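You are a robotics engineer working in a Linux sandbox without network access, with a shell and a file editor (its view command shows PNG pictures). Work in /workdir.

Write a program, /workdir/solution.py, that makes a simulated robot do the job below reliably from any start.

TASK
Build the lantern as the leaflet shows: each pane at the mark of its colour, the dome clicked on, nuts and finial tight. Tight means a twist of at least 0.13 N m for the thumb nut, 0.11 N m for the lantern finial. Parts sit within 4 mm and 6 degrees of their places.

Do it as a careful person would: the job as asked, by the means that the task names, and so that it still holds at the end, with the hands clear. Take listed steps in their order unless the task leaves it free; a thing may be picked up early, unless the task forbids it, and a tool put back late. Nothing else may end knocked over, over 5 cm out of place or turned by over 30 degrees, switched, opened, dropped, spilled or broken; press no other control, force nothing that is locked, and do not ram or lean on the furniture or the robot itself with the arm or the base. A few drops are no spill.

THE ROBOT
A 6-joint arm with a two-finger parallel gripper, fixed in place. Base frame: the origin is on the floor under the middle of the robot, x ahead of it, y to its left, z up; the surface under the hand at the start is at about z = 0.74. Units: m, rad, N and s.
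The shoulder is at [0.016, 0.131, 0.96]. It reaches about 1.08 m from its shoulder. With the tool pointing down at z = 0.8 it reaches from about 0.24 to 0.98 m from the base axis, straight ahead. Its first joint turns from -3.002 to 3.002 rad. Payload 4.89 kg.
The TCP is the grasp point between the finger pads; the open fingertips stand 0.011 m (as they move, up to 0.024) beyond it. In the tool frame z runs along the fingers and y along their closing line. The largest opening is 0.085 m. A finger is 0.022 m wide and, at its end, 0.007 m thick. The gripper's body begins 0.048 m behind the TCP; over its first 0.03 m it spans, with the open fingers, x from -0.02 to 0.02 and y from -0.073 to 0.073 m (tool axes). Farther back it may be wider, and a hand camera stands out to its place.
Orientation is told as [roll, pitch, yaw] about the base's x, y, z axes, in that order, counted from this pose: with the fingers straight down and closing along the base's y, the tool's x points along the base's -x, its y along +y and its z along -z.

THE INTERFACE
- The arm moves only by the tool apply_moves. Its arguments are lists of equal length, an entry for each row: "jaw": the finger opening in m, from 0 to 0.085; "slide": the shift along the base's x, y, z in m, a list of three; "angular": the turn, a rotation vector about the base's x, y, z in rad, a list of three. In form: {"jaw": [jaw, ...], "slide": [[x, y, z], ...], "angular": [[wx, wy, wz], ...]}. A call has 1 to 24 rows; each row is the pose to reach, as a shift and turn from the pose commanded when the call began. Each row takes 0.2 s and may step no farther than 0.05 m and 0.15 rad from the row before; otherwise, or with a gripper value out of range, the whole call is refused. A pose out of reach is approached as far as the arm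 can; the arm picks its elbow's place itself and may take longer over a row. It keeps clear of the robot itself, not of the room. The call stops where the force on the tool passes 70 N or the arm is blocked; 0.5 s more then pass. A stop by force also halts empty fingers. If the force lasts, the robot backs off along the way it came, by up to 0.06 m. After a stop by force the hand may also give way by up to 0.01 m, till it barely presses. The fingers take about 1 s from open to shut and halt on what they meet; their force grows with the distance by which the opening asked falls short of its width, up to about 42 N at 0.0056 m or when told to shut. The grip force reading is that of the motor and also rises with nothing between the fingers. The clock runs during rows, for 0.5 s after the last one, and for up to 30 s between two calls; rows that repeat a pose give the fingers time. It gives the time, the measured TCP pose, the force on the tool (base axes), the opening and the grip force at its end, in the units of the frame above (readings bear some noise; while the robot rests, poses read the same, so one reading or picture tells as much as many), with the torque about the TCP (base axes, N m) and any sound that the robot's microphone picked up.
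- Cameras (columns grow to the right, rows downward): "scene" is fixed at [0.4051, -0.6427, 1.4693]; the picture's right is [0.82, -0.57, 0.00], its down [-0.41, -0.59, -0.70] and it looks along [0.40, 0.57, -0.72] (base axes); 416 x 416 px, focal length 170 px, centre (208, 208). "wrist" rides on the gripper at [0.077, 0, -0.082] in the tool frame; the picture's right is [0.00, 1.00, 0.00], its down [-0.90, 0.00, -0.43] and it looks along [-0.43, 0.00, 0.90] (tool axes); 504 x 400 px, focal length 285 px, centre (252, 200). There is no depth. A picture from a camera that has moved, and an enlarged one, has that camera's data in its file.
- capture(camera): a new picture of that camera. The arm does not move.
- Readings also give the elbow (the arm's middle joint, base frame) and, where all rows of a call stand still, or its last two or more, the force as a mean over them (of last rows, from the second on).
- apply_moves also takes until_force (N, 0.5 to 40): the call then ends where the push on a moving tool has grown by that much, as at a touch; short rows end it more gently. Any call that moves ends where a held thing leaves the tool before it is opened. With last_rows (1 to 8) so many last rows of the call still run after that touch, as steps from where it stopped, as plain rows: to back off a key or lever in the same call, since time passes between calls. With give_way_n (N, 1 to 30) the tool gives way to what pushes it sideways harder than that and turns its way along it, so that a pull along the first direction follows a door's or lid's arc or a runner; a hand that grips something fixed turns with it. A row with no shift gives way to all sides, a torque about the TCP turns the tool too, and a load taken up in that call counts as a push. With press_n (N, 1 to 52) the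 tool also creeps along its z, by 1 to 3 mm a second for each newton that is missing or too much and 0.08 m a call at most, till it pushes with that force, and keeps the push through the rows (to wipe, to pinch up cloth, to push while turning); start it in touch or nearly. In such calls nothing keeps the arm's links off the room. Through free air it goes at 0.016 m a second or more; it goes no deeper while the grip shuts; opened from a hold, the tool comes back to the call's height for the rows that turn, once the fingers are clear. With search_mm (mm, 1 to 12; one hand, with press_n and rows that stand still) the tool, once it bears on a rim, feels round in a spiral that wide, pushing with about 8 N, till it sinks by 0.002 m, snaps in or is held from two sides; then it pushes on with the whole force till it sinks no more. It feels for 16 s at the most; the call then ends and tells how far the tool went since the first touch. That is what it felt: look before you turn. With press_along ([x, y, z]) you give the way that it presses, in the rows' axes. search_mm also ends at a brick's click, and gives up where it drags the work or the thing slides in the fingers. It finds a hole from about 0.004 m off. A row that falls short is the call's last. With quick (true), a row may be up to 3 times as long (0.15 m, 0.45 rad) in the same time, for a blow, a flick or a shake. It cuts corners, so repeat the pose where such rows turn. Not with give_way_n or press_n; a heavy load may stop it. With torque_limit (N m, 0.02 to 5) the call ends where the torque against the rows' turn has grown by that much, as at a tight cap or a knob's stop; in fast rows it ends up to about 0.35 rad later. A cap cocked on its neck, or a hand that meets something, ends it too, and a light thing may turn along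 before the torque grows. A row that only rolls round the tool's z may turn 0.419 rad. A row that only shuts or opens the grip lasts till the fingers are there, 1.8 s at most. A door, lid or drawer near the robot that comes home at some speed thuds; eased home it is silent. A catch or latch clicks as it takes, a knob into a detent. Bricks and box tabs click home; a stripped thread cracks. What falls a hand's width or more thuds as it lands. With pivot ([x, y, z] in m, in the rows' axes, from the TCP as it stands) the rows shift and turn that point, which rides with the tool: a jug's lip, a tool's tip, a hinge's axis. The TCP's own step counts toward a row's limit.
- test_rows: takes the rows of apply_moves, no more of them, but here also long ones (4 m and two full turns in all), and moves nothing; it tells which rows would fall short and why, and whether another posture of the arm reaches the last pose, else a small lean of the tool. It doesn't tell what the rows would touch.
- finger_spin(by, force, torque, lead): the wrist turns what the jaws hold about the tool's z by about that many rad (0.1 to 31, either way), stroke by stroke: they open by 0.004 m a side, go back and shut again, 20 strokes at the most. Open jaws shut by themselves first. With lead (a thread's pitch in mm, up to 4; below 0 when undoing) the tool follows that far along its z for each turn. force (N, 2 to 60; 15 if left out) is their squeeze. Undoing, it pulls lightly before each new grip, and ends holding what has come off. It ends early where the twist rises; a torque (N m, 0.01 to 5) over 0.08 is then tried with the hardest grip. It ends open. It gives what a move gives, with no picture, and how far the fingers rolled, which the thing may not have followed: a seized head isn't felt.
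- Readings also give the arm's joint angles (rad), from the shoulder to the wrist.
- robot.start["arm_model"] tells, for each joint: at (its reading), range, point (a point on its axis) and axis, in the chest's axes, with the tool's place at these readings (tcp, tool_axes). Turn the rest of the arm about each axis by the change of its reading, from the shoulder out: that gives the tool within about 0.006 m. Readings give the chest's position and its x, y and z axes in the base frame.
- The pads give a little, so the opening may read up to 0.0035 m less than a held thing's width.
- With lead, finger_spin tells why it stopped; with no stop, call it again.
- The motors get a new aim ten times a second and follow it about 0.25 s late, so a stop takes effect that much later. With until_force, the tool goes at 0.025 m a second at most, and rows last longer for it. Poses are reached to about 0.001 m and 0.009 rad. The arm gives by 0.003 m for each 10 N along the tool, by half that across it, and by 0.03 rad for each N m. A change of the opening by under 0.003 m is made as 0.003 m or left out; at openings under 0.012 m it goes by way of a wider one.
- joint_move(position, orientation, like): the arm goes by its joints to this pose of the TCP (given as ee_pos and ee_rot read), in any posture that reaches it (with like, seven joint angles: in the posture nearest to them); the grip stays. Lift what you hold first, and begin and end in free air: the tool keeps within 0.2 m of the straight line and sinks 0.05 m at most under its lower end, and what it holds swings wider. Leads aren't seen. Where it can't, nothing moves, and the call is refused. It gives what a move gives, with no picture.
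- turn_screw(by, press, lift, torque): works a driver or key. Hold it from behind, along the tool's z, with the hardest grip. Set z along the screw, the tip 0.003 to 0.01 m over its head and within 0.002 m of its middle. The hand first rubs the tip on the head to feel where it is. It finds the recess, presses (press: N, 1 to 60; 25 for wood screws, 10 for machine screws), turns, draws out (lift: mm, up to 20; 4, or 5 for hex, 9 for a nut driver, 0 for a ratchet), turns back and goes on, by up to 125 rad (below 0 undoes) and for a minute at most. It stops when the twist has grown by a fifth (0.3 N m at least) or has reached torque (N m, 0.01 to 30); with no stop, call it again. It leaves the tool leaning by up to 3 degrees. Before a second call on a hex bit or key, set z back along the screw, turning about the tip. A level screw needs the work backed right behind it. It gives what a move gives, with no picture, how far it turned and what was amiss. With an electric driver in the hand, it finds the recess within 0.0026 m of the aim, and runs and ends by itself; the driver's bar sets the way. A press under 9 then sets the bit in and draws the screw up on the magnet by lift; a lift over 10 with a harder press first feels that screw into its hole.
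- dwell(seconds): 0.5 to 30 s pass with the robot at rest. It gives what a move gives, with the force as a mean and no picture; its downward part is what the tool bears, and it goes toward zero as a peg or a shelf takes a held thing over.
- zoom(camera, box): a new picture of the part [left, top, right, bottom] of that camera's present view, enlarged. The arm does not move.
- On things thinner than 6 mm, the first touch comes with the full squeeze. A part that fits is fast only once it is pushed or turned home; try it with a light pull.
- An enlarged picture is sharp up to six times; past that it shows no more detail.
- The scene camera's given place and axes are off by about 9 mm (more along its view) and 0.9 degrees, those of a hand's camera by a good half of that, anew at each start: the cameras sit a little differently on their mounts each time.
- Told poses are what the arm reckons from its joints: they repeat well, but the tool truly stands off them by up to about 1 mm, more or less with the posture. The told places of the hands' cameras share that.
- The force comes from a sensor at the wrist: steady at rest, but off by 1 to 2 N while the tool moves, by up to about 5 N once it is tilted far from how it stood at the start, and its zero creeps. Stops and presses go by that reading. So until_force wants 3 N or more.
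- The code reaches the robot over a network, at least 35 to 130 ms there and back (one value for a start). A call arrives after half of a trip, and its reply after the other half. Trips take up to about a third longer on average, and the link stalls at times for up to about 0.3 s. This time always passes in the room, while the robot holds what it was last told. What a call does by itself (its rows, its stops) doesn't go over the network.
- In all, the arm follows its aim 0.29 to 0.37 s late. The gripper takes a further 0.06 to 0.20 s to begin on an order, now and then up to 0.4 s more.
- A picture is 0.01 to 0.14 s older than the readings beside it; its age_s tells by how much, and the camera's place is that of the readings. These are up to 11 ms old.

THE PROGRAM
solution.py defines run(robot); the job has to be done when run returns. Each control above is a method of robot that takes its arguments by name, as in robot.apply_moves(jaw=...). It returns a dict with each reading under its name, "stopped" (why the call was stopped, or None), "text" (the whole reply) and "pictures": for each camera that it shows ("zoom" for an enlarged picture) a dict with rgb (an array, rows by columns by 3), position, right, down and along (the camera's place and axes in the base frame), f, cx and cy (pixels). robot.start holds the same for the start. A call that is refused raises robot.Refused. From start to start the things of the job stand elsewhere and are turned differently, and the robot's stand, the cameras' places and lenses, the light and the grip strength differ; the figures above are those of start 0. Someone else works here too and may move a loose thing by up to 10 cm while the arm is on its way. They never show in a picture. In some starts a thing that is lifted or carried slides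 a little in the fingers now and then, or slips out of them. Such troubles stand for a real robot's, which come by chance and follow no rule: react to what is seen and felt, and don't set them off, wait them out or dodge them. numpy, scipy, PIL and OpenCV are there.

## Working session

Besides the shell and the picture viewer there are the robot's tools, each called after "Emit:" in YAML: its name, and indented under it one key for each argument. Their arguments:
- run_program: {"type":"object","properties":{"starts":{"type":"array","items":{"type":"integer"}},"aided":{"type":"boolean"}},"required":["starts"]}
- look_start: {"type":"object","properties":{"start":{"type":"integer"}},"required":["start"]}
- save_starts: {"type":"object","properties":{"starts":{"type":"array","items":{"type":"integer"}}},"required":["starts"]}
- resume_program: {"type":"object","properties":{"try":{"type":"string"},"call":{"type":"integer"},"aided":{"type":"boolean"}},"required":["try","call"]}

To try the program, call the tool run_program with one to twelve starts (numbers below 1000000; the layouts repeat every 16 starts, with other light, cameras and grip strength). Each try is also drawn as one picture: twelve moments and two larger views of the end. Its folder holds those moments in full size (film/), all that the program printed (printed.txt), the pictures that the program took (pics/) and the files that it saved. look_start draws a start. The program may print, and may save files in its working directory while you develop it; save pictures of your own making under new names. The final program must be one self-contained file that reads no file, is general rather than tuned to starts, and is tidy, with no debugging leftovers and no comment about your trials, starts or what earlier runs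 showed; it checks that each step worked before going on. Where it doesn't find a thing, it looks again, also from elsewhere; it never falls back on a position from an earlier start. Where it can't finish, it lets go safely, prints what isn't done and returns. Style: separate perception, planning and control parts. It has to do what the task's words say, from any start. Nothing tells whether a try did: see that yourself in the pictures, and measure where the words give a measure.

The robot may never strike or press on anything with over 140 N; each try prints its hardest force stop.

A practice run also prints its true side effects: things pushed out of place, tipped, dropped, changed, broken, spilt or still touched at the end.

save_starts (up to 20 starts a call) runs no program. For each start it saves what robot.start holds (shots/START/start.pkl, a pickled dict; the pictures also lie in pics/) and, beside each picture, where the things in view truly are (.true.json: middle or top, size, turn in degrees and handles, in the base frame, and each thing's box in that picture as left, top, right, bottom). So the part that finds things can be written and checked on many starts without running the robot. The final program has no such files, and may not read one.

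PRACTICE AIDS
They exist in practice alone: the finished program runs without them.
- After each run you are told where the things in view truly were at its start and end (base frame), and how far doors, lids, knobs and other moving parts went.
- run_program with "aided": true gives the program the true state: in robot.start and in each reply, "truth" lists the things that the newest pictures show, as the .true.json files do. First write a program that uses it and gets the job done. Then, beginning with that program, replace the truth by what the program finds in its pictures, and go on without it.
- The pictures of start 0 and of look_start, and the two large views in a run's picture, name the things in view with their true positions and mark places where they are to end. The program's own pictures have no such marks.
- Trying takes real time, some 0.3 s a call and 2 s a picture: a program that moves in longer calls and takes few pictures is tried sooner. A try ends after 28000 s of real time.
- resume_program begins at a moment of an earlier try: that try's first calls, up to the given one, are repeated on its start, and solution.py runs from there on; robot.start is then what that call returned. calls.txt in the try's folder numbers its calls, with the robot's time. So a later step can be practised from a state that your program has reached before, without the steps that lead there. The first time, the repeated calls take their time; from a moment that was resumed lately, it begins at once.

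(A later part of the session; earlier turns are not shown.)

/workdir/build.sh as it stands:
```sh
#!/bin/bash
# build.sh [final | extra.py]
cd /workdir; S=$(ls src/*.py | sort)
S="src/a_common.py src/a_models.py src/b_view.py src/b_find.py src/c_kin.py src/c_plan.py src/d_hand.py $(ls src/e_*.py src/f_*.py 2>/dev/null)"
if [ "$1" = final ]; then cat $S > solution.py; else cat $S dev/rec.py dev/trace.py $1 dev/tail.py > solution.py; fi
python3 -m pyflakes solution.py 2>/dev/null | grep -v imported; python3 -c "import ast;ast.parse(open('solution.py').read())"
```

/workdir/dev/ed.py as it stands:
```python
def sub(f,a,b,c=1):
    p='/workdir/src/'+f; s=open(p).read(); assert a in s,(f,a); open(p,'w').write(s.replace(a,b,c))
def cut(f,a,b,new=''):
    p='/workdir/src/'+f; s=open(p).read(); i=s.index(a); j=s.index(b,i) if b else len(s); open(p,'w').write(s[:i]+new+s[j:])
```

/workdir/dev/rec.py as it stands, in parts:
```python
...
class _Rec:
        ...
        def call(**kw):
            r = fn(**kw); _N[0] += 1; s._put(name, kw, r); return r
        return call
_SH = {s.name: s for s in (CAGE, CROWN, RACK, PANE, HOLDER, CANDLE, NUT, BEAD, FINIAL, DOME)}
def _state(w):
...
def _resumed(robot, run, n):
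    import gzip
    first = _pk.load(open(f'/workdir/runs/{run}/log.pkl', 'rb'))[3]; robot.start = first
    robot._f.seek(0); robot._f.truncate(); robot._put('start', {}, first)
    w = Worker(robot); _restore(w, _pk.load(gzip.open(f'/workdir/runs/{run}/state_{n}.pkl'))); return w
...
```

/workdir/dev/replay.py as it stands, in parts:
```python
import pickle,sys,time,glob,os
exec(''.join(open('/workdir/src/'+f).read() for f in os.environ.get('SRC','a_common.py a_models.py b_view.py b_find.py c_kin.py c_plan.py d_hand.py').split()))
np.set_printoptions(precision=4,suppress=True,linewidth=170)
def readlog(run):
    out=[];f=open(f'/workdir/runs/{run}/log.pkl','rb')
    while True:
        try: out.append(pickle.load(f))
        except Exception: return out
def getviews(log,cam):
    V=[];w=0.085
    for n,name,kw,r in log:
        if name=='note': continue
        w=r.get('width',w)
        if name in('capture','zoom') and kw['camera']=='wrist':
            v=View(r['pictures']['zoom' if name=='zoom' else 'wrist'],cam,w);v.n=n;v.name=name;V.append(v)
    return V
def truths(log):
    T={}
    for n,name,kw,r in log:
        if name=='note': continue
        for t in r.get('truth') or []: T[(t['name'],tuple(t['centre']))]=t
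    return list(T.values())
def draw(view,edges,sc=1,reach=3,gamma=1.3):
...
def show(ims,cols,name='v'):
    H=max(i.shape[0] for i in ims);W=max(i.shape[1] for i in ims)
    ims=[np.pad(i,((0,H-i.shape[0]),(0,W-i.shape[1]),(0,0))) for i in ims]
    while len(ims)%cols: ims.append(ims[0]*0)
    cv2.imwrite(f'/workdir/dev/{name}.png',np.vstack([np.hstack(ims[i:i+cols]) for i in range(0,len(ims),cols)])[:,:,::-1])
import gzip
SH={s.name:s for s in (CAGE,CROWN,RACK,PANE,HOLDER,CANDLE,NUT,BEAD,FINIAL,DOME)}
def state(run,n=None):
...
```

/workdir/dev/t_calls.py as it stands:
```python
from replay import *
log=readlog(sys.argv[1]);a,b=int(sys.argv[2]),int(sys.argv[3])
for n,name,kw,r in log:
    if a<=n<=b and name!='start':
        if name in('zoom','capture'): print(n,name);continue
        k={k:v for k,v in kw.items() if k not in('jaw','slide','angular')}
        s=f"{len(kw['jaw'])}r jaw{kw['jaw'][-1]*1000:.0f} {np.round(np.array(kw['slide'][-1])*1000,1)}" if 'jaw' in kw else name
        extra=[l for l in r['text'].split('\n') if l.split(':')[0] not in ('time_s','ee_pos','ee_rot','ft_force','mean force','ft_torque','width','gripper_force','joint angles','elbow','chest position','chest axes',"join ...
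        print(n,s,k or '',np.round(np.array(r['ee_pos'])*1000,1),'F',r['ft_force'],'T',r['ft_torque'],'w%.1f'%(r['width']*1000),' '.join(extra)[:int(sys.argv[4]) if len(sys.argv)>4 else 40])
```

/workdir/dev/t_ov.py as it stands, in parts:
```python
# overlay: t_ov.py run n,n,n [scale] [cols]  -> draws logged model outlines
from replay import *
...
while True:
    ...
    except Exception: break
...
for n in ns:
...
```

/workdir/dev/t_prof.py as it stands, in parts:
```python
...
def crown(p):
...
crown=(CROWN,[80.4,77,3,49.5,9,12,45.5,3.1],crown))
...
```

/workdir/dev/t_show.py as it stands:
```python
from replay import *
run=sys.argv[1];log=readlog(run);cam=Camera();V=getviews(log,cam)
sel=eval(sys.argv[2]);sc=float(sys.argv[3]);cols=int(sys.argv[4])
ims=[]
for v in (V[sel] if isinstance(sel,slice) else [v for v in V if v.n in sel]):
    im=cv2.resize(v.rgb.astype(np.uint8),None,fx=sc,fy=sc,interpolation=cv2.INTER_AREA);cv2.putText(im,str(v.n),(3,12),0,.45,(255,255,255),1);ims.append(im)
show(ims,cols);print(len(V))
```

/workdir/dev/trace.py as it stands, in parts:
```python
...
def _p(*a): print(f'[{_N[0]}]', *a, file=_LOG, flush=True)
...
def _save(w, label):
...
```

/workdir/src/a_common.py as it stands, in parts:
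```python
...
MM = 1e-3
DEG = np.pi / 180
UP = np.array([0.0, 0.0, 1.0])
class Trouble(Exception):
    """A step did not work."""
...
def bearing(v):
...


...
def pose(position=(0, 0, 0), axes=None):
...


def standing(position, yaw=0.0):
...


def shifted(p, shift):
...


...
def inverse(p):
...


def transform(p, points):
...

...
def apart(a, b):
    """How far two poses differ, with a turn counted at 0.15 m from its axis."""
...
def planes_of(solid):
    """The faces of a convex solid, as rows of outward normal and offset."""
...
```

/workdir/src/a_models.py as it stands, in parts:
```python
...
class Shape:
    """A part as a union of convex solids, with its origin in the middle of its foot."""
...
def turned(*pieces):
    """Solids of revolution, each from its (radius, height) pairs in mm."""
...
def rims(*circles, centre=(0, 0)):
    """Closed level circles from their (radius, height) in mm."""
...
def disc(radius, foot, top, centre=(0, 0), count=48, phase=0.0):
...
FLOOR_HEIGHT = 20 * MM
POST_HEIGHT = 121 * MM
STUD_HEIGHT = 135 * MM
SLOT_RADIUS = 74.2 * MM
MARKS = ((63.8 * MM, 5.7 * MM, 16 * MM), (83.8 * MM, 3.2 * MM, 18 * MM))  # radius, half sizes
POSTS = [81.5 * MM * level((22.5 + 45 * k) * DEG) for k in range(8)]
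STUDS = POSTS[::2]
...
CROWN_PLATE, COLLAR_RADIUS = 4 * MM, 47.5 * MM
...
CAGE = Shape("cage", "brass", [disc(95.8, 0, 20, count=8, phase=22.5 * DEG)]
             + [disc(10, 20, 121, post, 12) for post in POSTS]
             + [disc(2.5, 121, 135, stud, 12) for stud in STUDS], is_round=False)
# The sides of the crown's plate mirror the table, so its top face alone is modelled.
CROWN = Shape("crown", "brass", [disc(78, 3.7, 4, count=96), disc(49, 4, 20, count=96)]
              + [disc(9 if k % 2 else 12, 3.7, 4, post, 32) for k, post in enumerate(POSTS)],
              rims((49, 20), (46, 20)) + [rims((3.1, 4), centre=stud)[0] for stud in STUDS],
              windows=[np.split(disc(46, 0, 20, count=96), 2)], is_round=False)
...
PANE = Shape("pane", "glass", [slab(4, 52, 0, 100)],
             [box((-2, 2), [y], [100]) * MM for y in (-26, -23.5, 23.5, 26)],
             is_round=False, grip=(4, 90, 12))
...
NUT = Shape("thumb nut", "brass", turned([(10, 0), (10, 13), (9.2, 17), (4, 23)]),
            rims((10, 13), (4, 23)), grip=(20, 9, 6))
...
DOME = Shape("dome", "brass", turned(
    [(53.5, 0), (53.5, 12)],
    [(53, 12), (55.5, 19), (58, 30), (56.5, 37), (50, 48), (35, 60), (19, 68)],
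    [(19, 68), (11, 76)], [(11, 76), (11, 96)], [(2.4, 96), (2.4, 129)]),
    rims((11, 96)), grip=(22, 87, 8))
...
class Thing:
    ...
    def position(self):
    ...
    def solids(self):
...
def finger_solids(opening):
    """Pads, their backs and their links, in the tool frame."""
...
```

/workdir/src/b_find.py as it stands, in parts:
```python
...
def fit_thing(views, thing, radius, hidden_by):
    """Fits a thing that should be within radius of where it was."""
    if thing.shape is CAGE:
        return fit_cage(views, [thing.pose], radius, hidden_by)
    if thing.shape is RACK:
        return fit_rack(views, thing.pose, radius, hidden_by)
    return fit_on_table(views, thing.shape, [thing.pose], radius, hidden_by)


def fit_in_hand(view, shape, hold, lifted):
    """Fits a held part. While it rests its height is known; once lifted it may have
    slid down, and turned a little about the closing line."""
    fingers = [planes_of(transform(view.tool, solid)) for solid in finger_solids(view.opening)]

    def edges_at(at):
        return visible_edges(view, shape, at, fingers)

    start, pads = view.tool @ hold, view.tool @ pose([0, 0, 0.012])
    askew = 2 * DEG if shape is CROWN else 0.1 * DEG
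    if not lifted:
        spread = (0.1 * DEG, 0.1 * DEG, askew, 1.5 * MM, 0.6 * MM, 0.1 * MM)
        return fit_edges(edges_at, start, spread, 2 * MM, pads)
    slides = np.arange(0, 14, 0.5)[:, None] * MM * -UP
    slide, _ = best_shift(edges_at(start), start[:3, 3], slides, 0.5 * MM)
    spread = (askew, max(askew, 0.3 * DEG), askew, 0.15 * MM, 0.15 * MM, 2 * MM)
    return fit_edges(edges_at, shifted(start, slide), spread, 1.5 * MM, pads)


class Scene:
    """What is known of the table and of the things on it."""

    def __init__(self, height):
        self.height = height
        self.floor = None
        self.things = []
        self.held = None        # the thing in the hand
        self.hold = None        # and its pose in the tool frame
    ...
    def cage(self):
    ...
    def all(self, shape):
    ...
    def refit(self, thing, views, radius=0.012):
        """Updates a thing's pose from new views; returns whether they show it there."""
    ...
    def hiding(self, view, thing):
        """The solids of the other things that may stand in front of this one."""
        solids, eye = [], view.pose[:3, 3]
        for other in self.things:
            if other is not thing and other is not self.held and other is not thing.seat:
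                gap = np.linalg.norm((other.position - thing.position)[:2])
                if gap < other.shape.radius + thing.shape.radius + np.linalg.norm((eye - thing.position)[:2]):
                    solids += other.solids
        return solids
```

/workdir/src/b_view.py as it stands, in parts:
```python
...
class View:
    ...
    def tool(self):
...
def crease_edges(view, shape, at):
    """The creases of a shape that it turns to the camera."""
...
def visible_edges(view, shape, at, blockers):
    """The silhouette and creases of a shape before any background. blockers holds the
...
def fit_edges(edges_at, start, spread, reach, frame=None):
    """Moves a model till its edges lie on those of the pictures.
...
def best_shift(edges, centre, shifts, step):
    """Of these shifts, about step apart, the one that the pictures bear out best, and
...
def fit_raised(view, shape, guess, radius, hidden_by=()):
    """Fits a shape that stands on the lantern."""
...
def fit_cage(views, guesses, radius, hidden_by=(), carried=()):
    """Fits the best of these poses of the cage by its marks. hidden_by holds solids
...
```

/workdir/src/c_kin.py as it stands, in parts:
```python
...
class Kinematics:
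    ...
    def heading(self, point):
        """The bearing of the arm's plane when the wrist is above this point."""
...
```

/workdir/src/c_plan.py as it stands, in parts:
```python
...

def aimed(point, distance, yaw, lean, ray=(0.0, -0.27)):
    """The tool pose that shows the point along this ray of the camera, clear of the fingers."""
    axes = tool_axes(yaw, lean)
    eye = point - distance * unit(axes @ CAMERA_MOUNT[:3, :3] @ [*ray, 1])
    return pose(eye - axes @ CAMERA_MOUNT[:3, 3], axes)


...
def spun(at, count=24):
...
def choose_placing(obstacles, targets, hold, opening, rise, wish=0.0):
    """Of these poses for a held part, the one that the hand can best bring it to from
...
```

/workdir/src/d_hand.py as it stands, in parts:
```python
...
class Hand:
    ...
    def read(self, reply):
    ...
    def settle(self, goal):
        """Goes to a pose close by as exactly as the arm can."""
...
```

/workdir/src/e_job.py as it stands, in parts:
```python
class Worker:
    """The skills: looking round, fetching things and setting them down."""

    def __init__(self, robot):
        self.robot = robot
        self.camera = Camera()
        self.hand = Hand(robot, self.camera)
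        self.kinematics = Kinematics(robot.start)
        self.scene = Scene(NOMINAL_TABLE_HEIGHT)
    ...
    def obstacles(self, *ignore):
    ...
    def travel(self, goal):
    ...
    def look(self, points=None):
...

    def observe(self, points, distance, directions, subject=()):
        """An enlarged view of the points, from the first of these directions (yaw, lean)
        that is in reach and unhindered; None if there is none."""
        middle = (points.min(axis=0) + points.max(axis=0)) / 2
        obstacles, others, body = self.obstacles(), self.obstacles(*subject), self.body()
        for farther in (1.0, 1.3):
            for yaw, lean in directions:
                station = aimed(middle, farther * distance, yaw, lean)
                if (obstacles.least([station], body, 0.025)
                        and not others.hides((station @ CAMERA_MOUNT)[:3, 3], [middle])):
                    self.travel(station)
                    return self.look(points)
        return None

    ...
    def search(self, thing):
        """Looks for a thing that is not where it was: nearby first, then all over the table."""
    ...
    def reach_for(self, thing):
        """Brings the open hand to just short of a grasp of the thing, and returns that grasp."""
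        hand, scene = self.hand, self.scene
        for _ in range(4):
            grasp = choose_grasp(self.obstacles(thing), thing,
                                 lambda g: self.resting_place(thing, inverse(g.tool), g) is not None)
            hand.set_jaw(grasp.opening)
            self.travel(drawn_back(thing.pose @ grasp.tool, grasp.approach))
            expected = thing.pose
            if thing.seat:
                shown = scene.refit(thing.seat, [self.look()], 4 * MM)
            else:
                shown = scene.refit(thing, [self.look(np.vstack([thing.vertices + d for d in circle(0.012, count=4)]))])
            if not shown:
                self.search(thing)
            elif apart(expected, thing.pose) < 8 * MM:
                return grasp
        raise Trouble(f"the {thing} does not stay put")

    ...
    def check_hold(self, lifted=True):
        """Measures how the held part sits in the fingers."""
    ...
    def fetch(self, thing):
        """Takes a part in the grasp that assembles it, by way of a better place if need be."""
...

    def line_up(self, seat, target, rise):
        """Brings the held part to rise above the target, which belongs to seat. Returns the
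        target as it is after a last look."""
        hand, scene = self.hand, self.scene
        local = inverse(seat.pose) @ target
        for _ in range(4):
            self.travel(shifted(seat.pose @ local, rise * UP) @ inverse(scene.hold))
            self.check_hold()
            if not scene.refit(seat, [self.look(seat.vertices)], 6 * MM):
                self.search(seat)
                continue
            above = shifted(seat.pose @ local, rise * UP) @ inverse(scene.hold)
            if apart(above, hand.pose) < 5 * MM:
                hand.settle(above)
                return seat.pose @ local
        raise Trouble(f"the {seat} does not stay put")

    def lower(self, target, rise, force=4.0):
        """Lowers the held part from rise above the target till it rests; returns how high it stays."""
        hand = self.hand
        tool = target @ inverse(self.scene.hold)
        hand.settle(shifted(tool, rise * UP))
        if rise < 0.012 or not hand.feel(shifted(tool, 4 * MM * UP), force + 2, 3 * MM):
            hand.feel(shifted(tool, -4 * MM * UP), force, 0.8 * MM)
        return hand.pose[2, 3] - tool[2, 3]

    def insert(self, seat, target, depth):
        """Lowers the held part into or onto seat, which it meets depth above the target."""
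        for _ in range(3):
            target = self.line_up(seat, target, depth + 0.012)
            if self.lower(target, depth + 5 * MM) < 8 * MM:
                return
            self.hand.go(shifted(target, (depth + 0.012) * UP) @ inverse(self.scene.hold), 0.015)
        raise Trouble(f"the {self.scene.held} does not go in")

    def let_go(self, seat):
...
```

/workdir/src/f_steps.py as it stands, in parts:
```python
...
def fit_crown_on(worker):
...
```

View /workdir/dev/v.png

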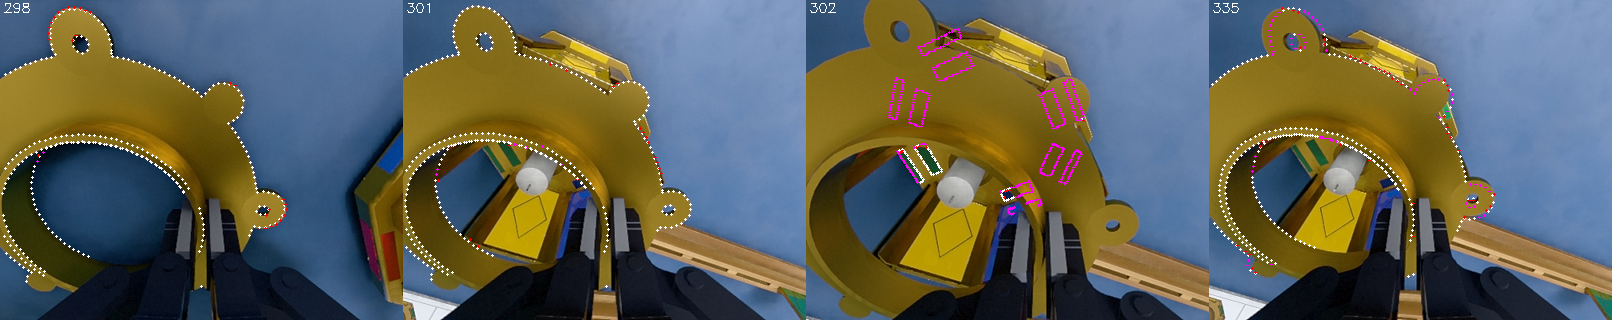

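```bash
cd /workdir/dev && python3 - <<'EOF'
from ed import *
cut('b_find.py','def fit_in_hand(','class Scene','''def fit_in_hand(view, shape, hold, lifted):
    """Fits a held part. While it rests its height is known; once lifted it may have
    slid down. The crown, held at its rim, may also have turned any way."""
    fingers = [planes_of(transform(view.tool, solid)) for solid in finger_solids(view.opening)]

    def edges_at(at):
        return visible_edges(view, shape, at, fingers)

    start, pads = view.tool @ hold, view.tool @ pose([0, 0, 0.012])
    if lifted:
        slides = np.arange(0, 14, 0.5)[:, None] * MM * -UP
        start = shifted(start, best_shift(edges_at(start), start[:3, 3], slides, 0.5 * MM)[0])
    if shape is CROWN:
        fits = [fit_edges(edges_at, start @ standing((0, 0, 0), turn * DEG),
                          [2 * DEG] * 3 + [2 * MM, 0.6 * MM, 2 * MM], 4 * MM, pads) for turn in (0, -3, 3)]
        return max(fits, key=lambda fit: fit.count)
    spread = (0.15 * MM, 0.15 * MM, 2 * MM) if lifted else (1.5 * MM, 0.6 * MM, 0.1 * MM)
    return fit_edges(edges_at, start, (0, 0.3 * DEG, 0, *spread), 2 * MM, pads)


''')
sub('c_plan.py','''def aimed(point, distance, yaw, lean, ray=(0.0, -0.27)):
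    """The tool pose that shows the point along this ray of the camera, clear of the fingers."""''','''def aimed(point, distance, yaw, lean, ray):
    """The tool pose that shows the point along this ray of the camera."""''')
sub('e_job.py','''        for farther in (1.0, 1.3):
            for yaw, lean in directions:
                station = aimed(middle, farther * distance, yaw, lean)
''','''        beside = -0.45 * np.sign(self.scene.hold[1, 3]) if self.hides_its_place() else 0.0
        for farther in (1.0, 1.3):
            for yaw, lean in directions:
                station = aimed(middle, farther * distance, yaw, lean, (beside, -0.27))
''')
sub('e_job.py','''    def observe(self''','''    def hides_its_place(self):
        """The crown fills the picture's middle and one side; other parts leave the view free."""
        return self.scene.held is not None and self.scene.held.shape is CROWN

    def observe(self''')
cut('e_job.py','    def line_up(','    def lower(','''    def line_up(self, seat, target, rise):
        """Brings the held part to rise above the target, which belongs to seat. Returns the
        target as it is after a last look."""
        hand, scene = self.hand, self.scene
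        local = inverse(seat.pose) @ target

        def above():
            return shifted(seat.pose @ local, rise * UP) @ inverse(scene.hold)

        for _ in range(4):
            if self.hides_its_place():
                yaw = bearing(-above()[:3, 0])
                view = self.observe(seat.vertices, 0.3, [(yaw + turn, 0.0) for turn in TURNS], scene.things)
            else:
                self.travel(above())
                view = self.look(seat.vertices)
            if view is None or not scene.refit(seat, [view], 6 * MM):
                self.search(seat)
                continue
            if self.hides_its_place():
                self.travel(above())
            self.check_hold()
            if apart(above(), hand.pose) < 0.015:
                hand.settle(above())
                return seat.pose @ local
        raise Trouble(f"the {seat} does not stay put")

''')
sub('e_job.py','class Worker:','''TURNS = np.array([0, 1, -1, 2, -2, 3, -3, 4, -4, 5, -5]) * 0.5


class Worker:''')
sub('e_job.py','''            if self.lower(target, depth + 5 * MM) < 8 * MM:''','''            if self.lower(target, depth + 5 * MM) < (8 * MM if self.scene.held.shape is PANE else 2 * MM):''')
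EOF
cat > x1.py <<'EOF'
def run(robot):
    worker = _resumed(robot, '013_start4', 277)
    fit_crown_on(worker)
    _save(worker,'nut')
    scene=worker.scene;hand=worker.hand
    nut=min(scene.all(NUT),key=lambda t:t.position[0])
    worker.fetch(nut)
    stud=transform(scene.cage.pose,STUDS[0]+STUD_HEIGHT*UP)
    target=choose_placing(worker.obstacles(),spun(pose(stud)),scene.hold,0.034,0.012)
    worker.travel(shifted(target,0.02*UP)@inverse(scene.hold))
    v=worker.look(scene.all(CROWN)[0].vertices)
    v=worker.look(stud+disc(15,-14,20))
    worker.check_hold()
    _save(worker,'nut above')
    _p('nut', worker.lower(shifted(target,-0.004*UP),0.008)-0.004)
    v=worker.look(stud+disc(15,-14,30))
    _save(worker,'nut on')
EOF
cd ..; ./build.sh dev/x1.py
```

```text
(no output)
```

Emit:
resume_program:
  try: "013_start4"
  call: 277
  aided: true

```text
start 4: the program ran to its end; ended at 619 s after 51 calls; force stops 0; side effects: lantern nut is still touched; picture: runs/018_start4/film.png
truly, at the start (base frame, m): lantern cage middle [0.553, 0.26, 0.807], turned -87.0 degrees; lantern pane middle [0.629, 0.654, 0.798], turned 3.0 degrees; lantern pane middle [0.632, 0.582, 0.798], turned 3.0 degrees; lantern pane middle [0.636, 0.51, 0.798], turned 3.0 degrees; lantern pane middle [0.639, 0.438, 0.798], turned 3.0 degrees; lantern pane middle [0.767, 0.553, 0.798], turned 20.0 degrees; lantern pane middle [0.792, 0.485, 0.798], turned 20.0 degrees; lantern pane middle [0.816, 0.417, 0.798], turned 20.0 degrees; lantern pane middle [0.841, 0.349, 0.798], turned 20.0 degrees; candle holder middle [0.493, 0.407, 0.774], turned 68.0 degrees; short candle middle [0.731, 0.097, 0.769], turned -133.0 degrees; lantern crown middle [0.534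, 0.013, 0.75], turned 136.0 degrees; lantern bead middle [0.919, -0.147, 0.752], turned 34.0 degrees; thumb nut middle [0.578, -0.158, 0.751], turned -13.0 degrees; thumb nut middle [0.765, -0.245, 0.751], turned 37.0 degrees; thumb nut middle [0.676, -0.162, 0.751], turned 140.0 degrees
truly, at the end (base frame, m): lantern cage middle [0.553, 0.26, 0.807], turned -87.0 degrees; lantern pane middle [0.628, 0.652, 0.798], turned 3.0 degrees; lantern pane middle [0.55, 0.334, 0.81], turned -87.0 degrees; lantern pane middle [0.479, 0.255, 0.81], turned 3.0 degrees; lantern pane middle [0.603, 0.315, 0.81], turned -131.0 degrees; lantern pane middle [0.627, 0.265, 0.81], turned 3.0 degrees; lantern pane middle [0.558, 0.185, 0.81], turned -87.0 degrees; lantern pane middle [0.498, 0.309, 0.81], turned 138.0 degrees; short candle middle [0.552, 0.259, 0.839], turned -114.0 degrees; lantern crown middle [0.552, 0.261, 0.872], turned -177.0 degrees; thumb nut middle [0.517, 0.334, 0.885], turned -13.0 degrees; lantern dome middle [0.869, -0.046, 0.804], turned 6.0 degrees; pane holder middle [0.634, 0.546, 0.755], turned -87.0 degrees; pane holder middle [0.804, 0.451, 0.755], turned -70.0 degrees
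```

```bash
cd /workdir && R=$(ls runs | tail -1); cat runs/$R/trace.txt
```

```text
[277] --- t=530 fit_crown_on ()
[277]   grasp crown [0.535 0.012 0.74 ] lean 0 w 5
[280]   refit crown [-13.2  12.9   0. ] r[ 0.   0.  -1.1] 0.05 25
[288]   grasp crown [0.491 0.048 0.74 ] lean 0 w 5
[291]   refit crown [-0.2 -0.3  0. ] r[0. 0. 0.] 0.95 432
[297]   hold crown [-0.6 -0.4 -0.4] r[-0.2 -0.3 -0.4] 0.98 311 w5.3
[297]      true-held [ 1.7  1.3 -0.1] tilt 0 yaw 0.4
[300]   refit cage [-0.5  0.   0. ] r[0.  0.  0.1] 0.84 122
[302]   hold crown [-0.1  0.1  0.4] r[-0.4  0.1 -0.1] 0.88 278 w5.3
[302]      true-held [ 0.9  2.  -0.7] tilt 1 yaw 0.4
[307]     stop: stopped in row 8: the force on the tool changed by as much a [ 0.5  0.3 -1.6]
[307]   lower 1.2 [ 0.5  0.3 -1.6]
[309] --- t=589 nut
[309]   grasp thumb nut [ 0.579 -0.16   0.74 ] lean 0 w 20
[312]   refit thumb nut [-0.2 -0.2  0. ] r[0. 0. 0.] 0.78 293
[319]   hold thumb nut [-0.4 -0.5 -0. ] r[ 0.   0.1 -0. ] 0.90 299 w19.5
[319]      true-held [ 1.2  1.3 -1.3] tilt 0 yaw -12.7
[325]   hold thumb nut [ 0.1 -0.1 -0.2] r[-0.  0.  0.] 0.93 306 w19.5
[325]      true-held [ 1.6  1.1 -0.3] tilt 0 yaw -13.1
[325] --- t=614 nut above
[327]     stop: stopped in row 11: the force on the tool changed by as much  [1.1 0.  0.2]
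[327]   lower 1.8 [1.1 0.  0.2]
[327] nut -0.0021530483431494406
[328] --- t=618 nut on
```

```bash
cd /workdir/dev && python3 t_show.py 018_start4 "(300,302,319,323,324,325,328)" 0.8 4; cat > x1.py <<'EOF'
def run(robot):
    worker = _resumed(robot, '018_start4', 328)
    scene=worker.scene;hand=worker.hand
    for k in range(5):
        r=hand.read(robot.finger_spin(by=31,force=15,torque=0.2,lead=0.8))
        _p(r['text'] if k==0 else r['text'].split('time_s')[0], r['ee_pos'], r['time_s'], list(r))
        worker.look(hand.pose[:3,3]+disc(20,-30,20))
        if 'twist' in r['text'] or r['stopped']: break
    _save(worker,'nut on')
EOF
cd ..; ./build.sh dev/x1.py; tail -2 runs/018_start4/calls.txt
```

```text
14
327 618.4 s apply_moves
328 618.5 s zoom
```

View /workdir/dev/v.png

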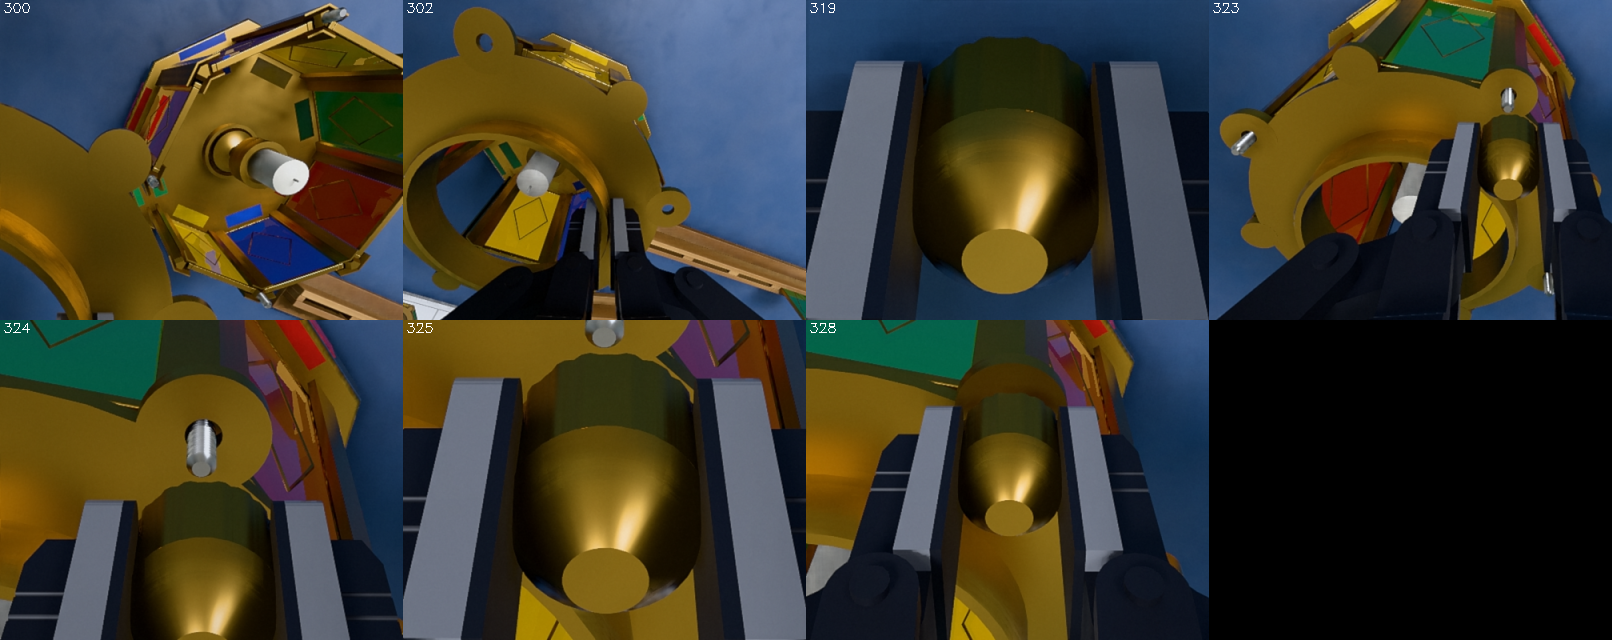

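Emit:
resume_program:
  try: "018_start4"
  call: 328
  aided: true

```text
start 4: the program ran to its end; ended at 790 s after 6 calls; force stops 0; side effects: none; picture: runs/019_start4/film.png
truly, at the start (base frame, m): lantern cage middle [0.553, 0.26, 0.807], turned -87.0 degrees; lantern pane middle [0.629, 0.654, 0.798], turned 3.0 degrees; lantern pane middle [0.632, 0.582, 0.798], turned 3.0 degrees; lantern pane middle [0.636, 0.51, 0.798], turned 3.0 degrees; lantern pane middle [0.639, 0.438, 0.798], turned 3.0 degrees; lantern pane middle [0.767, 0.553, 0.798], turned 20.0 degrees; lantern pane middle [0.792, 0.485, 0.798], turned 20.0 degrees; lantern pane middle [0.816, 0.417, 0.798], turned 20.0 degrees; lantern pane middle [0.841, 0.349, 0.798], turned 20.0 degrees; candle holder middle [0.493, 0.407, 0.774], turned 68.0 degrees; short candle middle [0.731, 0.097, 0.769], turned -133.0 degrees; lantern crown middle [0.534, 0.013, 0.75], turned 136.0 degrees; lantern bead middle [0.919, -0.147, 0.752], turned 34.0 degrees; thumb nut middle [0.578, -0.158, 0.751], turned -13.0 degrees; thumb nut middle [0.765, -0.245, 0.751], turned 37.0 degrees; thumb nut middle [0.676, -0.162, 0.751], turned 140.0 degrees
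truly, at the end (base frame, m): lantern cage middle [0.553, 0.26, 0.807], turned -87.0 degrees; lantern pane middle [0.628, 0.652, 0.798], turned 3.0 degrees; lantern pane middle [0.55, 0.334, 0.81], turned -87.0 degrees; lantern pane middle [0.479, 0.255, 0.81], turned 3.0 degrees; lantern pane middle [0.603, 0.315, 0.81], turned -131.0 degrees; lantern pane middle [0.627, 0.265, 0.81], turned 3.0 degrees; lantern pane middle [0.558, 0.185, 0.81], turned -87.0 degrees; lantern pane middle [0.498, 0.309, 0.81], turned 138.0 degrees; candle holder middle [0.552, 0.26, 0.794], turned 27.0 degrees; short candle middle [0.552, 0.259, 0.839], turned -114.0 degrees; lantern crown middle [0.552, 0.261, 0.872], turned -177.0 degrees; thumb nut middle [0.518, 0.333, 0.878], turned -134.0 degrees; lantern dome middle [0.869, -0.046, 0.804], turned 6.0 degrees; pane holder middle [0.634, 0.546, 0.755], turned -87.0 degrees; pane holder middle [0.804, 0.451, 0.755], turned -70.0 degrees
```

```bash
cd /workdir && R=$(ls runs | tail -1); cat runs/$R/trace.txt
```

```text
[329] time_s: 681.9
ee_pos: [0.5178, 0.3323, 0.8983]
ee_rot: [0.007, -0.002, -2.267]
ft_force: [0.3, 0.8, 0.2]
mean force: [0.14, 0.82, 0.1]
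ft_torque: [-0.11, 0.02, 0.01]
width: 0.0291
gripper_force: 0.0
joint angles: [0.393, 0.307, 0.0, 1.874, 2.183, 1.578, 2.66]
elbow: [0.176, 0.0561, 1.3651]
chest position: [0.0, -0.0002, 0.9598]
chest axes: [[1.0, 0.0, 0.0], [0.0, 1.0, 0.0], [0.0, 0.0, 1.0]]
fingers rolled: 17.453
strokes: 7 [0.5178, 0.3323, 0.8983] 681.9 ['stopped', 'text', 'time_s', 'ee_pos', 'ee_rot', 'ft_force', 'mean force', 'ft_torque', 'width', 'gripper_force', 'joint angles', 'elbow', 'chest position', 'chest axes', 'fingers rolled', 'strokes', 'truth', 'pictures']
[331]  [0.5177, 0.332, 0.8961] 744.0 ['stopped', 'text', 'time_s', 'ee_pos', 'ee_rot', 'ft_force', 'mean force', 'ft_torque', 'width', 'gripper_force', 'joint angles', 'elbow', 'chest position', 'chest axes', 'fingers rolled', 'strokes', 'truth', 'pictures']
[333]  [0.5179, 0.3325, 0.8956] 789.4 ['stopped', 'text', 'time_s', 'ee_pos', 'ee_rot', 'ft_force', 'mean force', 'ft_torque', 'width', 'gripper_force', 'joint angles', 'elbow', 'chest position', 'chest axes', 'fingers rolled', 'strokes', 'truth', 'pictures']
[334] --- t=789 nut on
```

```bash
cd /workdir/dev && python3 t_calls.py 019_start4 329 334 400; python3 - <<'EOF'
from replay import *
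log=readlog('019_start4')
for n,name,kw,r in log:
    if name=='finger_spin': print(n,r['stopped'],r['fingers rolled'],r['strokes'],[t for t in r['truth'] if 'nut' in t['name']])
EOF
python3 t_show.py 019_start4 "(330,332,334)" 0.8 4
```

```text
329 finger_spin {'by': 31, 'force': 15, 'torque': 0.2, 'lead': 0.8} [517.8 332.3 898.3] F [0.3, 0.8, 0.2] T [-0.11, 0.02, 0.01] w29.1 fingers rolled: 17.453 strokes: 7
330 zoom
331 finger_spin {'by': 31, 'force': 15, 'torque': 0.2, 'lead': 0.8} [517.7 332.  896.1] F [0.3, 0.3, 0.0] T [-0.05, 0.03, -0.01] w29.1 fingers rolled: 15.708 strokes: 6
332 zoom
333 finger_spin {'by': 31, 'force': 15, 'torque': 0.2, 'lead': 0.8} [517.9 332.5 895.6] F [0.1, 0.1, 0.4] T [-0.01, -0.01, 0.01] w29.1 fingers rolled: 6.65 strokes: 5 stopped: the twist at the wrist rose to the torque asked for
334 zoom
329 None 17.453 7 [{'name': 'thumb nut', 'centre': [0.518, 0.333, 0.88], 'size': [0.02, 0.02, 0.023], 'yaw': 73.0, 'tilt': 0, 'foot_top_z': [0.869, 0.892]}]
331 None 15.708 6 [{'name': 'thumb nut', 'centre': [0.518, 0.333, 0.878], 'size': [0.02, 0.02, 0.023], 'yaw': -106.0, 'tilt': 0, 'foot_top_z': [0.867, 0.89]}]
333 the twist at the wrist rose to the torque asked for 6.65 5 [{'name': 'thumb nut', 'centre': [0.518, 0.333, 0.878], 'size': [0.02, 0.02, 0.023], 'yaw': -134.0, 'tilt': 0, 'foot_top_z': [0.866, 0.889]}]
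3
```

View /workdir/dev/v.png

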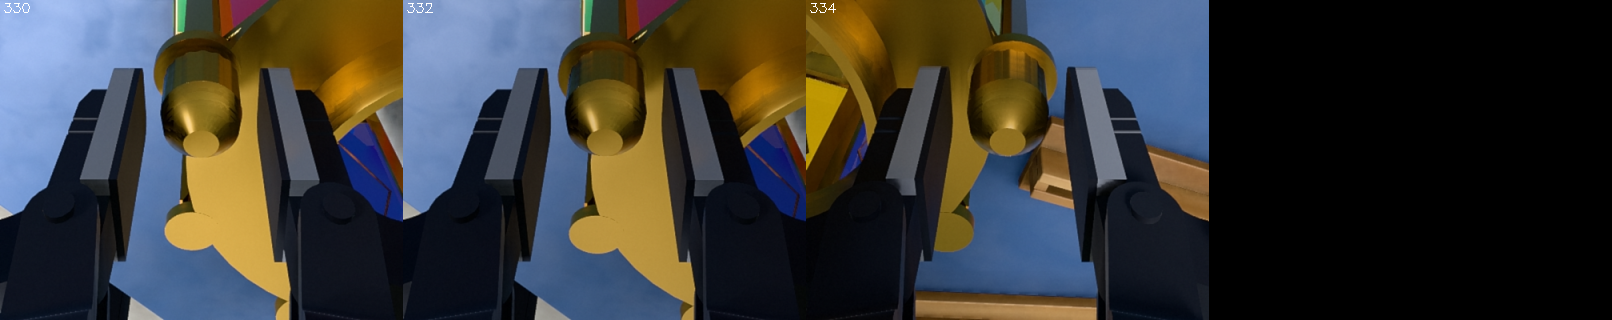

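```bash
cd /workdir/dev && python3 - <<'EOF'
from ed import *
sub('a_models.py','POST_HEIGHT = 121 * MM\nSTUD_HEIGHT = 135 * MM\n','POST_HEIGHT = 122 * MM\n')
sub('a_models.py','''             + [disc(10, 20, 121, post, 12) for post in POSTS]
             + [disc(2.5, 121, 135, stud, 12) for stud in STUDS], is_round=False)
''','''             + [disc(10, 20, 122, post, 12) for post in POSTS], is_round=False)
STUD = Shape("stud", "steel", turned([(2.5, 0), (2.5, 8.2), (1.6, 9)]), rims((1.6, 9)))
''')
EOF
cat > t6.py <<'EOF'
from replay import *
cam,sc=state('018_start4',325);log=readlog('018_start4');V={v.n:v for v in getviews(log,cam)}
v=V[324];ims=[]
v.load=[transform(v.tool@sc.hold,s) for s in NUT.solids]
for z in (126,127):
    g=sc.cage.pose@pose(STUDS[0]+z*MM*UP)
    fit=fit_raised(v,STUD,g,3*MM);print(z,(v.tool[:3,:3].T@(fit.pose-g)[:3,3])*1000,fit.share,fit.count)
    im=draw(v,visible_edges(v,STUD,fit.pose,[])+[crease_edges(v,CROWN,sc.all(CROWN)[0].pose)],3);ims.append(im[250:700,550:950])
cam,sc=state('015_start4');log=readlog('015_start4');V={v.n:v for v in getviews(log,cam)}
for k in range(4):
    vs=[V[n] for n in (138,140,143,145,147)]
    g=sc.cage.pose@pose(STUDS[k]+126*MM*UP)
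    fit=fit_edges(lambda at:[e for v in vs for e in visible_edges(v,STUD,at,[])],g,(0,0,0,.01,.01,.01),2*MM);print(k,(fit.pose-g)[:3,3]*1000,fit.share,fit.count)
show(ims,3)
EOF
sed -i 's/for s in (CAGE,CROWN/for s in (STUD,CAGE,CROWN/' replay.py; sed -i 's/for s in (CAGE, CROWN/for s in (STUD, CAGE, CROWN/' rec.py; python3 t6.py
```

```text
126 [-0.7107 -0.3184  0.0001] 0.9663865546218487 115
127 [-0.0841 -0.3114 -0.0008] 0.9583333333333334 115
0 [-0.022  -0.0091 -1.4273] 0.7046979865771812 105
1 [ 0.0104 -0.0676 -1.2307] 0.703030303030303 116
2 [-0.2382  0.2598 -1.4902] 0.6623376623376623 102
3 [ 0.0994  0.0147 -1.6874] 0.6338028169014085 90
```

View /workdir/dev/v.png

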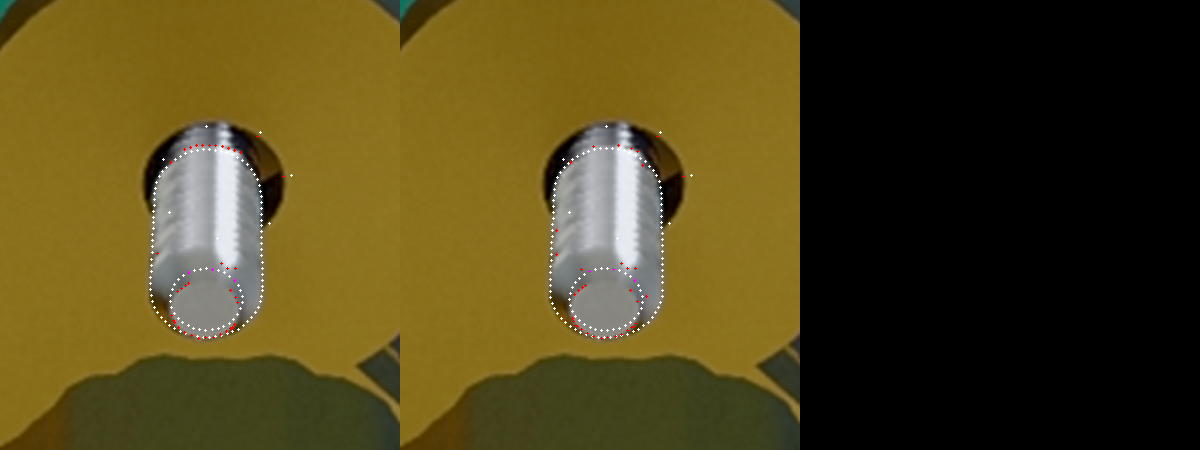

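```bash
cd /workdir/dev && python3 - <<'EOF'
from ed import *
sub('a_models.py','STUD = Shape("stud", "steel", turned([(2.5, 0), (2.5, 8.2), (1.6, 9)]), rims((1.6, 9)))','STUD = Shape("stud", "steel", turned([(2.5, 0), (2.5, 31.8), (1.55, 33)]), rims((1.55, 33)))')
sub('a_models.py','POST_HEIGHT = 122 * MM\n','POST_HEIGHT = 122 * MM\nSTUD_HEIGHT = 135 * MM\n')
sub('a_models.py','''[(11, 76), (11, 96)], [(2.4, 96), (2.4, 129)]),''','''[(11, 76), (11, 96)], [(2.5, 96), (2.5, 129)]),''')
sub('b_find.py','''    if thing.shape is CAGE:
        return fit_cage(''','''    if thing.seat:
        return fit_raised(views[0], thing.shape, thing.pose, radius, hidden_by)
    if thing.shape is CAGE:
        return fit_cage(''')
sub('b_find.py',' and other is not thing.seat:',':')
EOF
cat > t6.py <<'EOF'
from replay import *
cam,sc=state('018_start4',325);log=readlog('018_start4');V={v.n:v for v in getviews(log,cam)}
print([t for t in truths(log) if 'cage' in t['name'] or 'dome' in t['name'] or 'crown' in t['name']][-4:])
v=V[324];ims=[]
v.load=[transform(v.tool@sc.hold,s) for s in NUT.solids]
g=sc.cage.pose@pose(STUDS[0]+102*MM*UP)
fit=fit_raised(v,STUD,g,3*MM,sc.cage.solids+sc.all(CROWN)[0].solids);print((v.tool[:3,:3].T@(fit.pose-g)[:3,3])*1000,fit.share,fit.count)
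cam,sc=state('015_start4');log=readlog('015_start4');V={v.n:v for v in getviews(log,cam)}
B=[planes_of(s) for s in sc.cage.solids]
for k in range(4):
    vs=[V[n] for n in (138,140,143,145,147)]
    g=sc.cage.pose@pose(STUDS[k]+102*MM*UP)
    fit=fit_edges(lambda at:[e for v in vs for e in visible_edges(v,STUD,at,B)],g,(0,0,0,.01,.01,.01),2*MM);print(k,(fit.pose-g)[:3,3]*1000,fit.share,fit.count)
d=sc.all(DOME)[0];vs=[V[n] for n in (116,118,121,123,125)];B=[planes_of(s) for s in d.solids[:-1]]
g=d.pose@pose(96*MM*UP)
fit=fit_edges(lambda at:[e for v in vs for e in visible_edges(v,STUD,at,B)],g,(0,0,0,.01,.01,.01),2*MM);print((fit.pose-g)[:3,3]*1000,fit.share,fit.count)
EOF
python3 t6.py
```

```text
[{'name': 'lantern crown', 'centre': [0.552, 0.26, 0.889], 'size': [0.174, 0.174, 0.02], 'yaw': -177.0, 'tilt': 0, 'foot_top_z': [0.879, 0.9]}, {'name': 'lantern crown', 'centre': [0.552, 0.261, 0.875], 'size': [0.174, 0.174, 0.02], 'yaw': -177.0, 'tilt': 0, 'foot_top_z': [0.864, 0.886]}, {'name': 'lantern crown', 'centre': [0.552, 0.26, 0.872], 'size': [0.174, 0.174, 0.02], 'yaw': -177.0, 'tilt': 0, 'foot_top_z': [0.862, 0.882]}, {'name': 'lantern crown', 'centre': [0.552, 0.261, 0.872], 'size': [0.174, 0.174, 0.02], 'yaw': -177.0, 'tilt': 0, 'foot_top_z': [0.862, 0.882]}]
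[-1.1206 -0.3339  0.0006] 0.9607843137254902 49
0 [-0.0993 -0.0137 -1.317 ] 0.7874015748031497 100
1 [-0.076  -0.148  -1.2297] 0.7291666666666666 105
2 [-0.2861  0.2157 -1.251 ] 0.725925925925926 98
3 [ 0.1152  0.0177 -1.3135] 0.6532258064516129 81
[ 0.9636 -0.3148  0.0632] 0.7815315315315315 347
```

```bash
cd /workdir/dev && grep -A12 '"lantern cage"' ../shots/0/pics/000_scene.true.json | tr -d ' \n' | cut -c1-300; cat > x1.py <<'EOF'
def run(robot):
    worker = _resumed(robot, '019_start4', 334)
    scene=worker.scene;hand=worker.hand
    worker.let_go(scene.cage)
    stud=transform(scene.cage.pose,STUDS[1]+130*MM*UP)
    h=worker.kinematics.heading(stud)
    for turn,lean in ((0,0),(1.5,0),(-1.5,0),(0,0.7),(1.5,0.6),(-1.5,0.6)):
        v=worker.observe(stud+disc(15,-14,14),0.19,[(h+turn,lean)],scene.things)
        _p(turn,lean,v is not None)
    _save(worker,'dome')
    dome=scene.all(DOME)[0];crown=scene.all(CROWN)[0]
    worker.fetch(dome)
    target=choose_placing(worker.obstacles(),spun(crown.pose@pose(CROWN_PLATE*UP)),scene.hold,0.036,0.03)
    target=worker.line_up(crown,target,0.028)
    _save(worker,'dome above')
    worker.lower(target,0.021)
    worker.look(crown.vertices)
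    hand.call([hand.pose]*10,press_n=35);_p(hand.reply['text'].split('joint angles')[0],hand.reply['text'].split('chest axes')[1], (hand.pose@scene.hold)[2,3]-target[2,3])
    worker.look(crown.vertices)
    _save(worker,'dome on')
EOF
cd ..; ./build.sh dev/x1.py
```

```text
{"time_s":0.0,"things":[{"name":"lanterncage","centre":[0.722,0.36,0.807],"size":[0.177,0.177,0.135],"yaw":-88.0,"tilt":0,"foot_top_z":[0.74,0.875],"box":[149,157,178,186]},{"name":"lanternpane","centre":[0.52,0.626,0.798],"size":[0.004,0.052,0.1],"yaw":11.0,"tilt":0,"foot_top_z":[0.748,0.848]},{"na
```

Emit:
resume_program:
  try: "019_start4"
  call: 334
  aided: true

```text
start 4: the program ran to its end; ended at 857 s after 38 calls; force stops 0; side effects: lantern dome is still touched; picture: runs/020_start4/film.png
truly, at the start (base frame, m): lantern cage middle [0.553, 0.26, 0.807], turned -87.0 degrees; lantern pane middle [0.629, 0.654, 0.798], turned 3.0 degrees; lantern pane middle [0.632, 0.582, 0.798], turned 3.0 degrees; lantern pane middle [0.636, 0.51, 0.798], turned 3.0 degrees; lantern pane middle [0.639, 0.438, 0.798], turned 3.0 degrees; lantern pane middle [0.767, 0.553, 0.798], turned 20.0 degrees; lantern pane middle [0.792, 0.485, 0.798], turned 20.0 degrees; lantern pane middle [0.816, 0.417, 0.798], turned 20.0 degrees; lantern pane middle [0.841, 0.349, 0.798], turned 20.0 degrees; candle holder middle [0.493, 0.407, 0.774], turned 68.0 degrees; short candle middle [0.731, 0.097, 0.769], turned -133.0 degrees; lantern crown middle [0.534, 0.013, 0.75], turned 136.0 degrees; lantern bead middle [0.919, -0.147, 0.752], turned 34.0 degrees; thumb nut middle [0.578, -0.158, 0.751], turned -13.0 degrees; thumb nut middle [0.765, -0.245, 0.751], turned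 37.0 degrees; thumb nut middle [0.676, -0.162, 0.751], turned 140.0 degrees
truly, at the end (base frame, m): lantern cage middle [0.553, 0.26, 0.807], turned -87.0 degrees; lantern pane middle [0.628, 0.652, 0.798], turned 3.0 degrees; lantern pane middle [0.55, 0.334, 0.81], turned -87.0 degrees; lantern pane middle [0.504, 0.204, 0.81], turned -132.0 degrees; lantern pane middle [0.603, 0.315, 0.81], turned -131.0 degrees; lantern pane middle [0.498, 0.309, 0.81], turned 138.0 degrees; lantern crown middle [0.552, 0.261, 0.872], turned -177.0 degrees; thumb nut middle [0.518, 0.333, 0.878], turned -134.0 degrees; lantern dome middle [0.552, 0.261, 0.931], turned 39.0 degrees; pane holder middle [0.634, 0.546, 0.755], turned -87.0 degrees; pane holder middle [0.804, 0.451, 0.755], turned -70.0 degrees
```

```bash
cd /workdir && R=$(ls runs | tail -1); cat runs/$R/trace.txt
```

```text
[338] 0 0 True
[340] 1.5 0 True
[343] -1.5 0 True
[345] 0 0.7 True
[347] 1.5 0.6 True
[350] -1.5 0.6 True
[350] --- t=822 dome
[350]   grasp dome [ 0.869 -0.046  0.74 ] lean 0 w 22
[353]   refit dome [ 0.4 -0.7  0. ] r[0. 0. 0.] 0.56 131
[359]   hold dome [ 0.5 -0.4 -0. ] r[-0.   0.3  0. ] 0.76 196 w22.0
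[359]      true-held [ 0.5  1.4 -0.3] tilt 0 yaw 5.9
[363]   refit crown [-0.2  0.3  0. ] r[-0.   0.   0.1] 0.83 115
[364]   hold dome [ 0.6 -0.  -0.2] r[-0.   0.3  0. ] 0.75 192 w22.0
[364]      true-held [-0.1  1.8  0.4] tilt 0 yaw 5.9
[365] --- t=847 dome above
[369]     stop: stopped in row 7: the force on the tool changed by as much a [ 0.  -0.1 -2. ]
[369]   lower 2.0 [ 0.  -0.1 -2. ]
[371] time_s: 857.0
ee_pos: [0.553, 0.2606, 0.9658]
ee_rot: [-0.005, -0.018, 0.323]
ft_force: [-7.0, -1.2, 33.5]
mean force: [-5.37, -1.17, 25.71]
ft_torque: [-0.12, 0.19, 0.04]
width: 0.022
gripper_force: 34.9
 : [[1.0, 0.0, 0.0008], [0.0, 1.0, 0.0003], [-0.0008, -0.0003, 1.0]]
heard: snap -0.0027636819963501313
[372] --- t=857 dome on
```

```bash
cd /workdir/dev && cat > t6.py <<'EOF'
from replay import *
cam,sc=state('020_start4',350);log=readlog('020_start4');V={v.n:v for v in getviews(log,cam)}
g=sc.cage.pose@pose(STUDS[1]+102*MM*UP);B=[planes_of(s) for s in sc.cage.solids+sc.all(CROWN)[0].solids]
vs=[V[n] for n in (338,340,343,345,347,350)]
fit=fit_edges(lambda at:[e for v in vs for e in visible_edges(v,STUD,at,B)],g,(0,0,0,.01,.01,.01),2*MM);print((fit.pose-g)[:3,3]*1000,fit.share,fit.count)
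ims=[]
cr=sc.all(CROWN)[0].pose
f2=fit_edges(lambda at:[e for v in vs for e in visible_edges(v,CROWN,at,[])],cr,(0,0,0,.01,.01,.01),2*MM);print('crown',(f2.pose-cr)[:3,3]*1000,f2.share,f2.count)
for v in vs:
    f=fit_edges(lambda at:visible_edges(v,STUD,at,B),g,(0,0,0,.01,.01,0),2*MM);print((f.pose-g)[:3,3]*1000,(v.tool[:3,:3].T@(f.pose-g)[:3,3])*1000,f.share,f.count)
    ims.append(draw(v,visible_edges(v,STUD,fit.pose,B)+visible_edges(v,CROWN,f2.pose,[]),1)[50:350,100:400])
show(ims,6);cv2.imwrite('v1.png',cv2.imread('v.png'))
EOF
python3 t6.py; python3 t_ov.py 020_start4 353,359,363,364 0.9 4;  python3 -c "
import cv2,numpy as np
a,b=cv2.imread('v1.png'),cv2.imread('v.png');cv2.imwrite('v.png',np.vstack([a,b[:,:a.shape[1]]]))"
```

```text
[ 0.5881 -0.3273 -0.1245] 0.8916967509025271 247
crown [-0.2227  0.0869 -0.0714] 0.9497907949790795 227
[ 0.8241 -0.3849  0.    ] [-0.73   -0.5426 -0.0037] 0.9772727272727273 43
[-0.2546  0.3197  0.    ] [-0.3513  0.209  -0.0002] 0.8372093023255814 36
[ 0.4809 -0.317   0.    ] [-0.4381  0.3739  0.002 ] 0.9767441860465116 42
[ 0.7999 -0.2728  0.    ] [-0.5595 -0.4269  0.4679] 0.86 43
[ 0.6357 -0.5715  0.    ] [ 0.539  -0.5549 -0.3637] 1.0 51
[0.3068 0.1684 0.    ] [ 0.0658  0.341  -0.043 ] 1.0 50
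```

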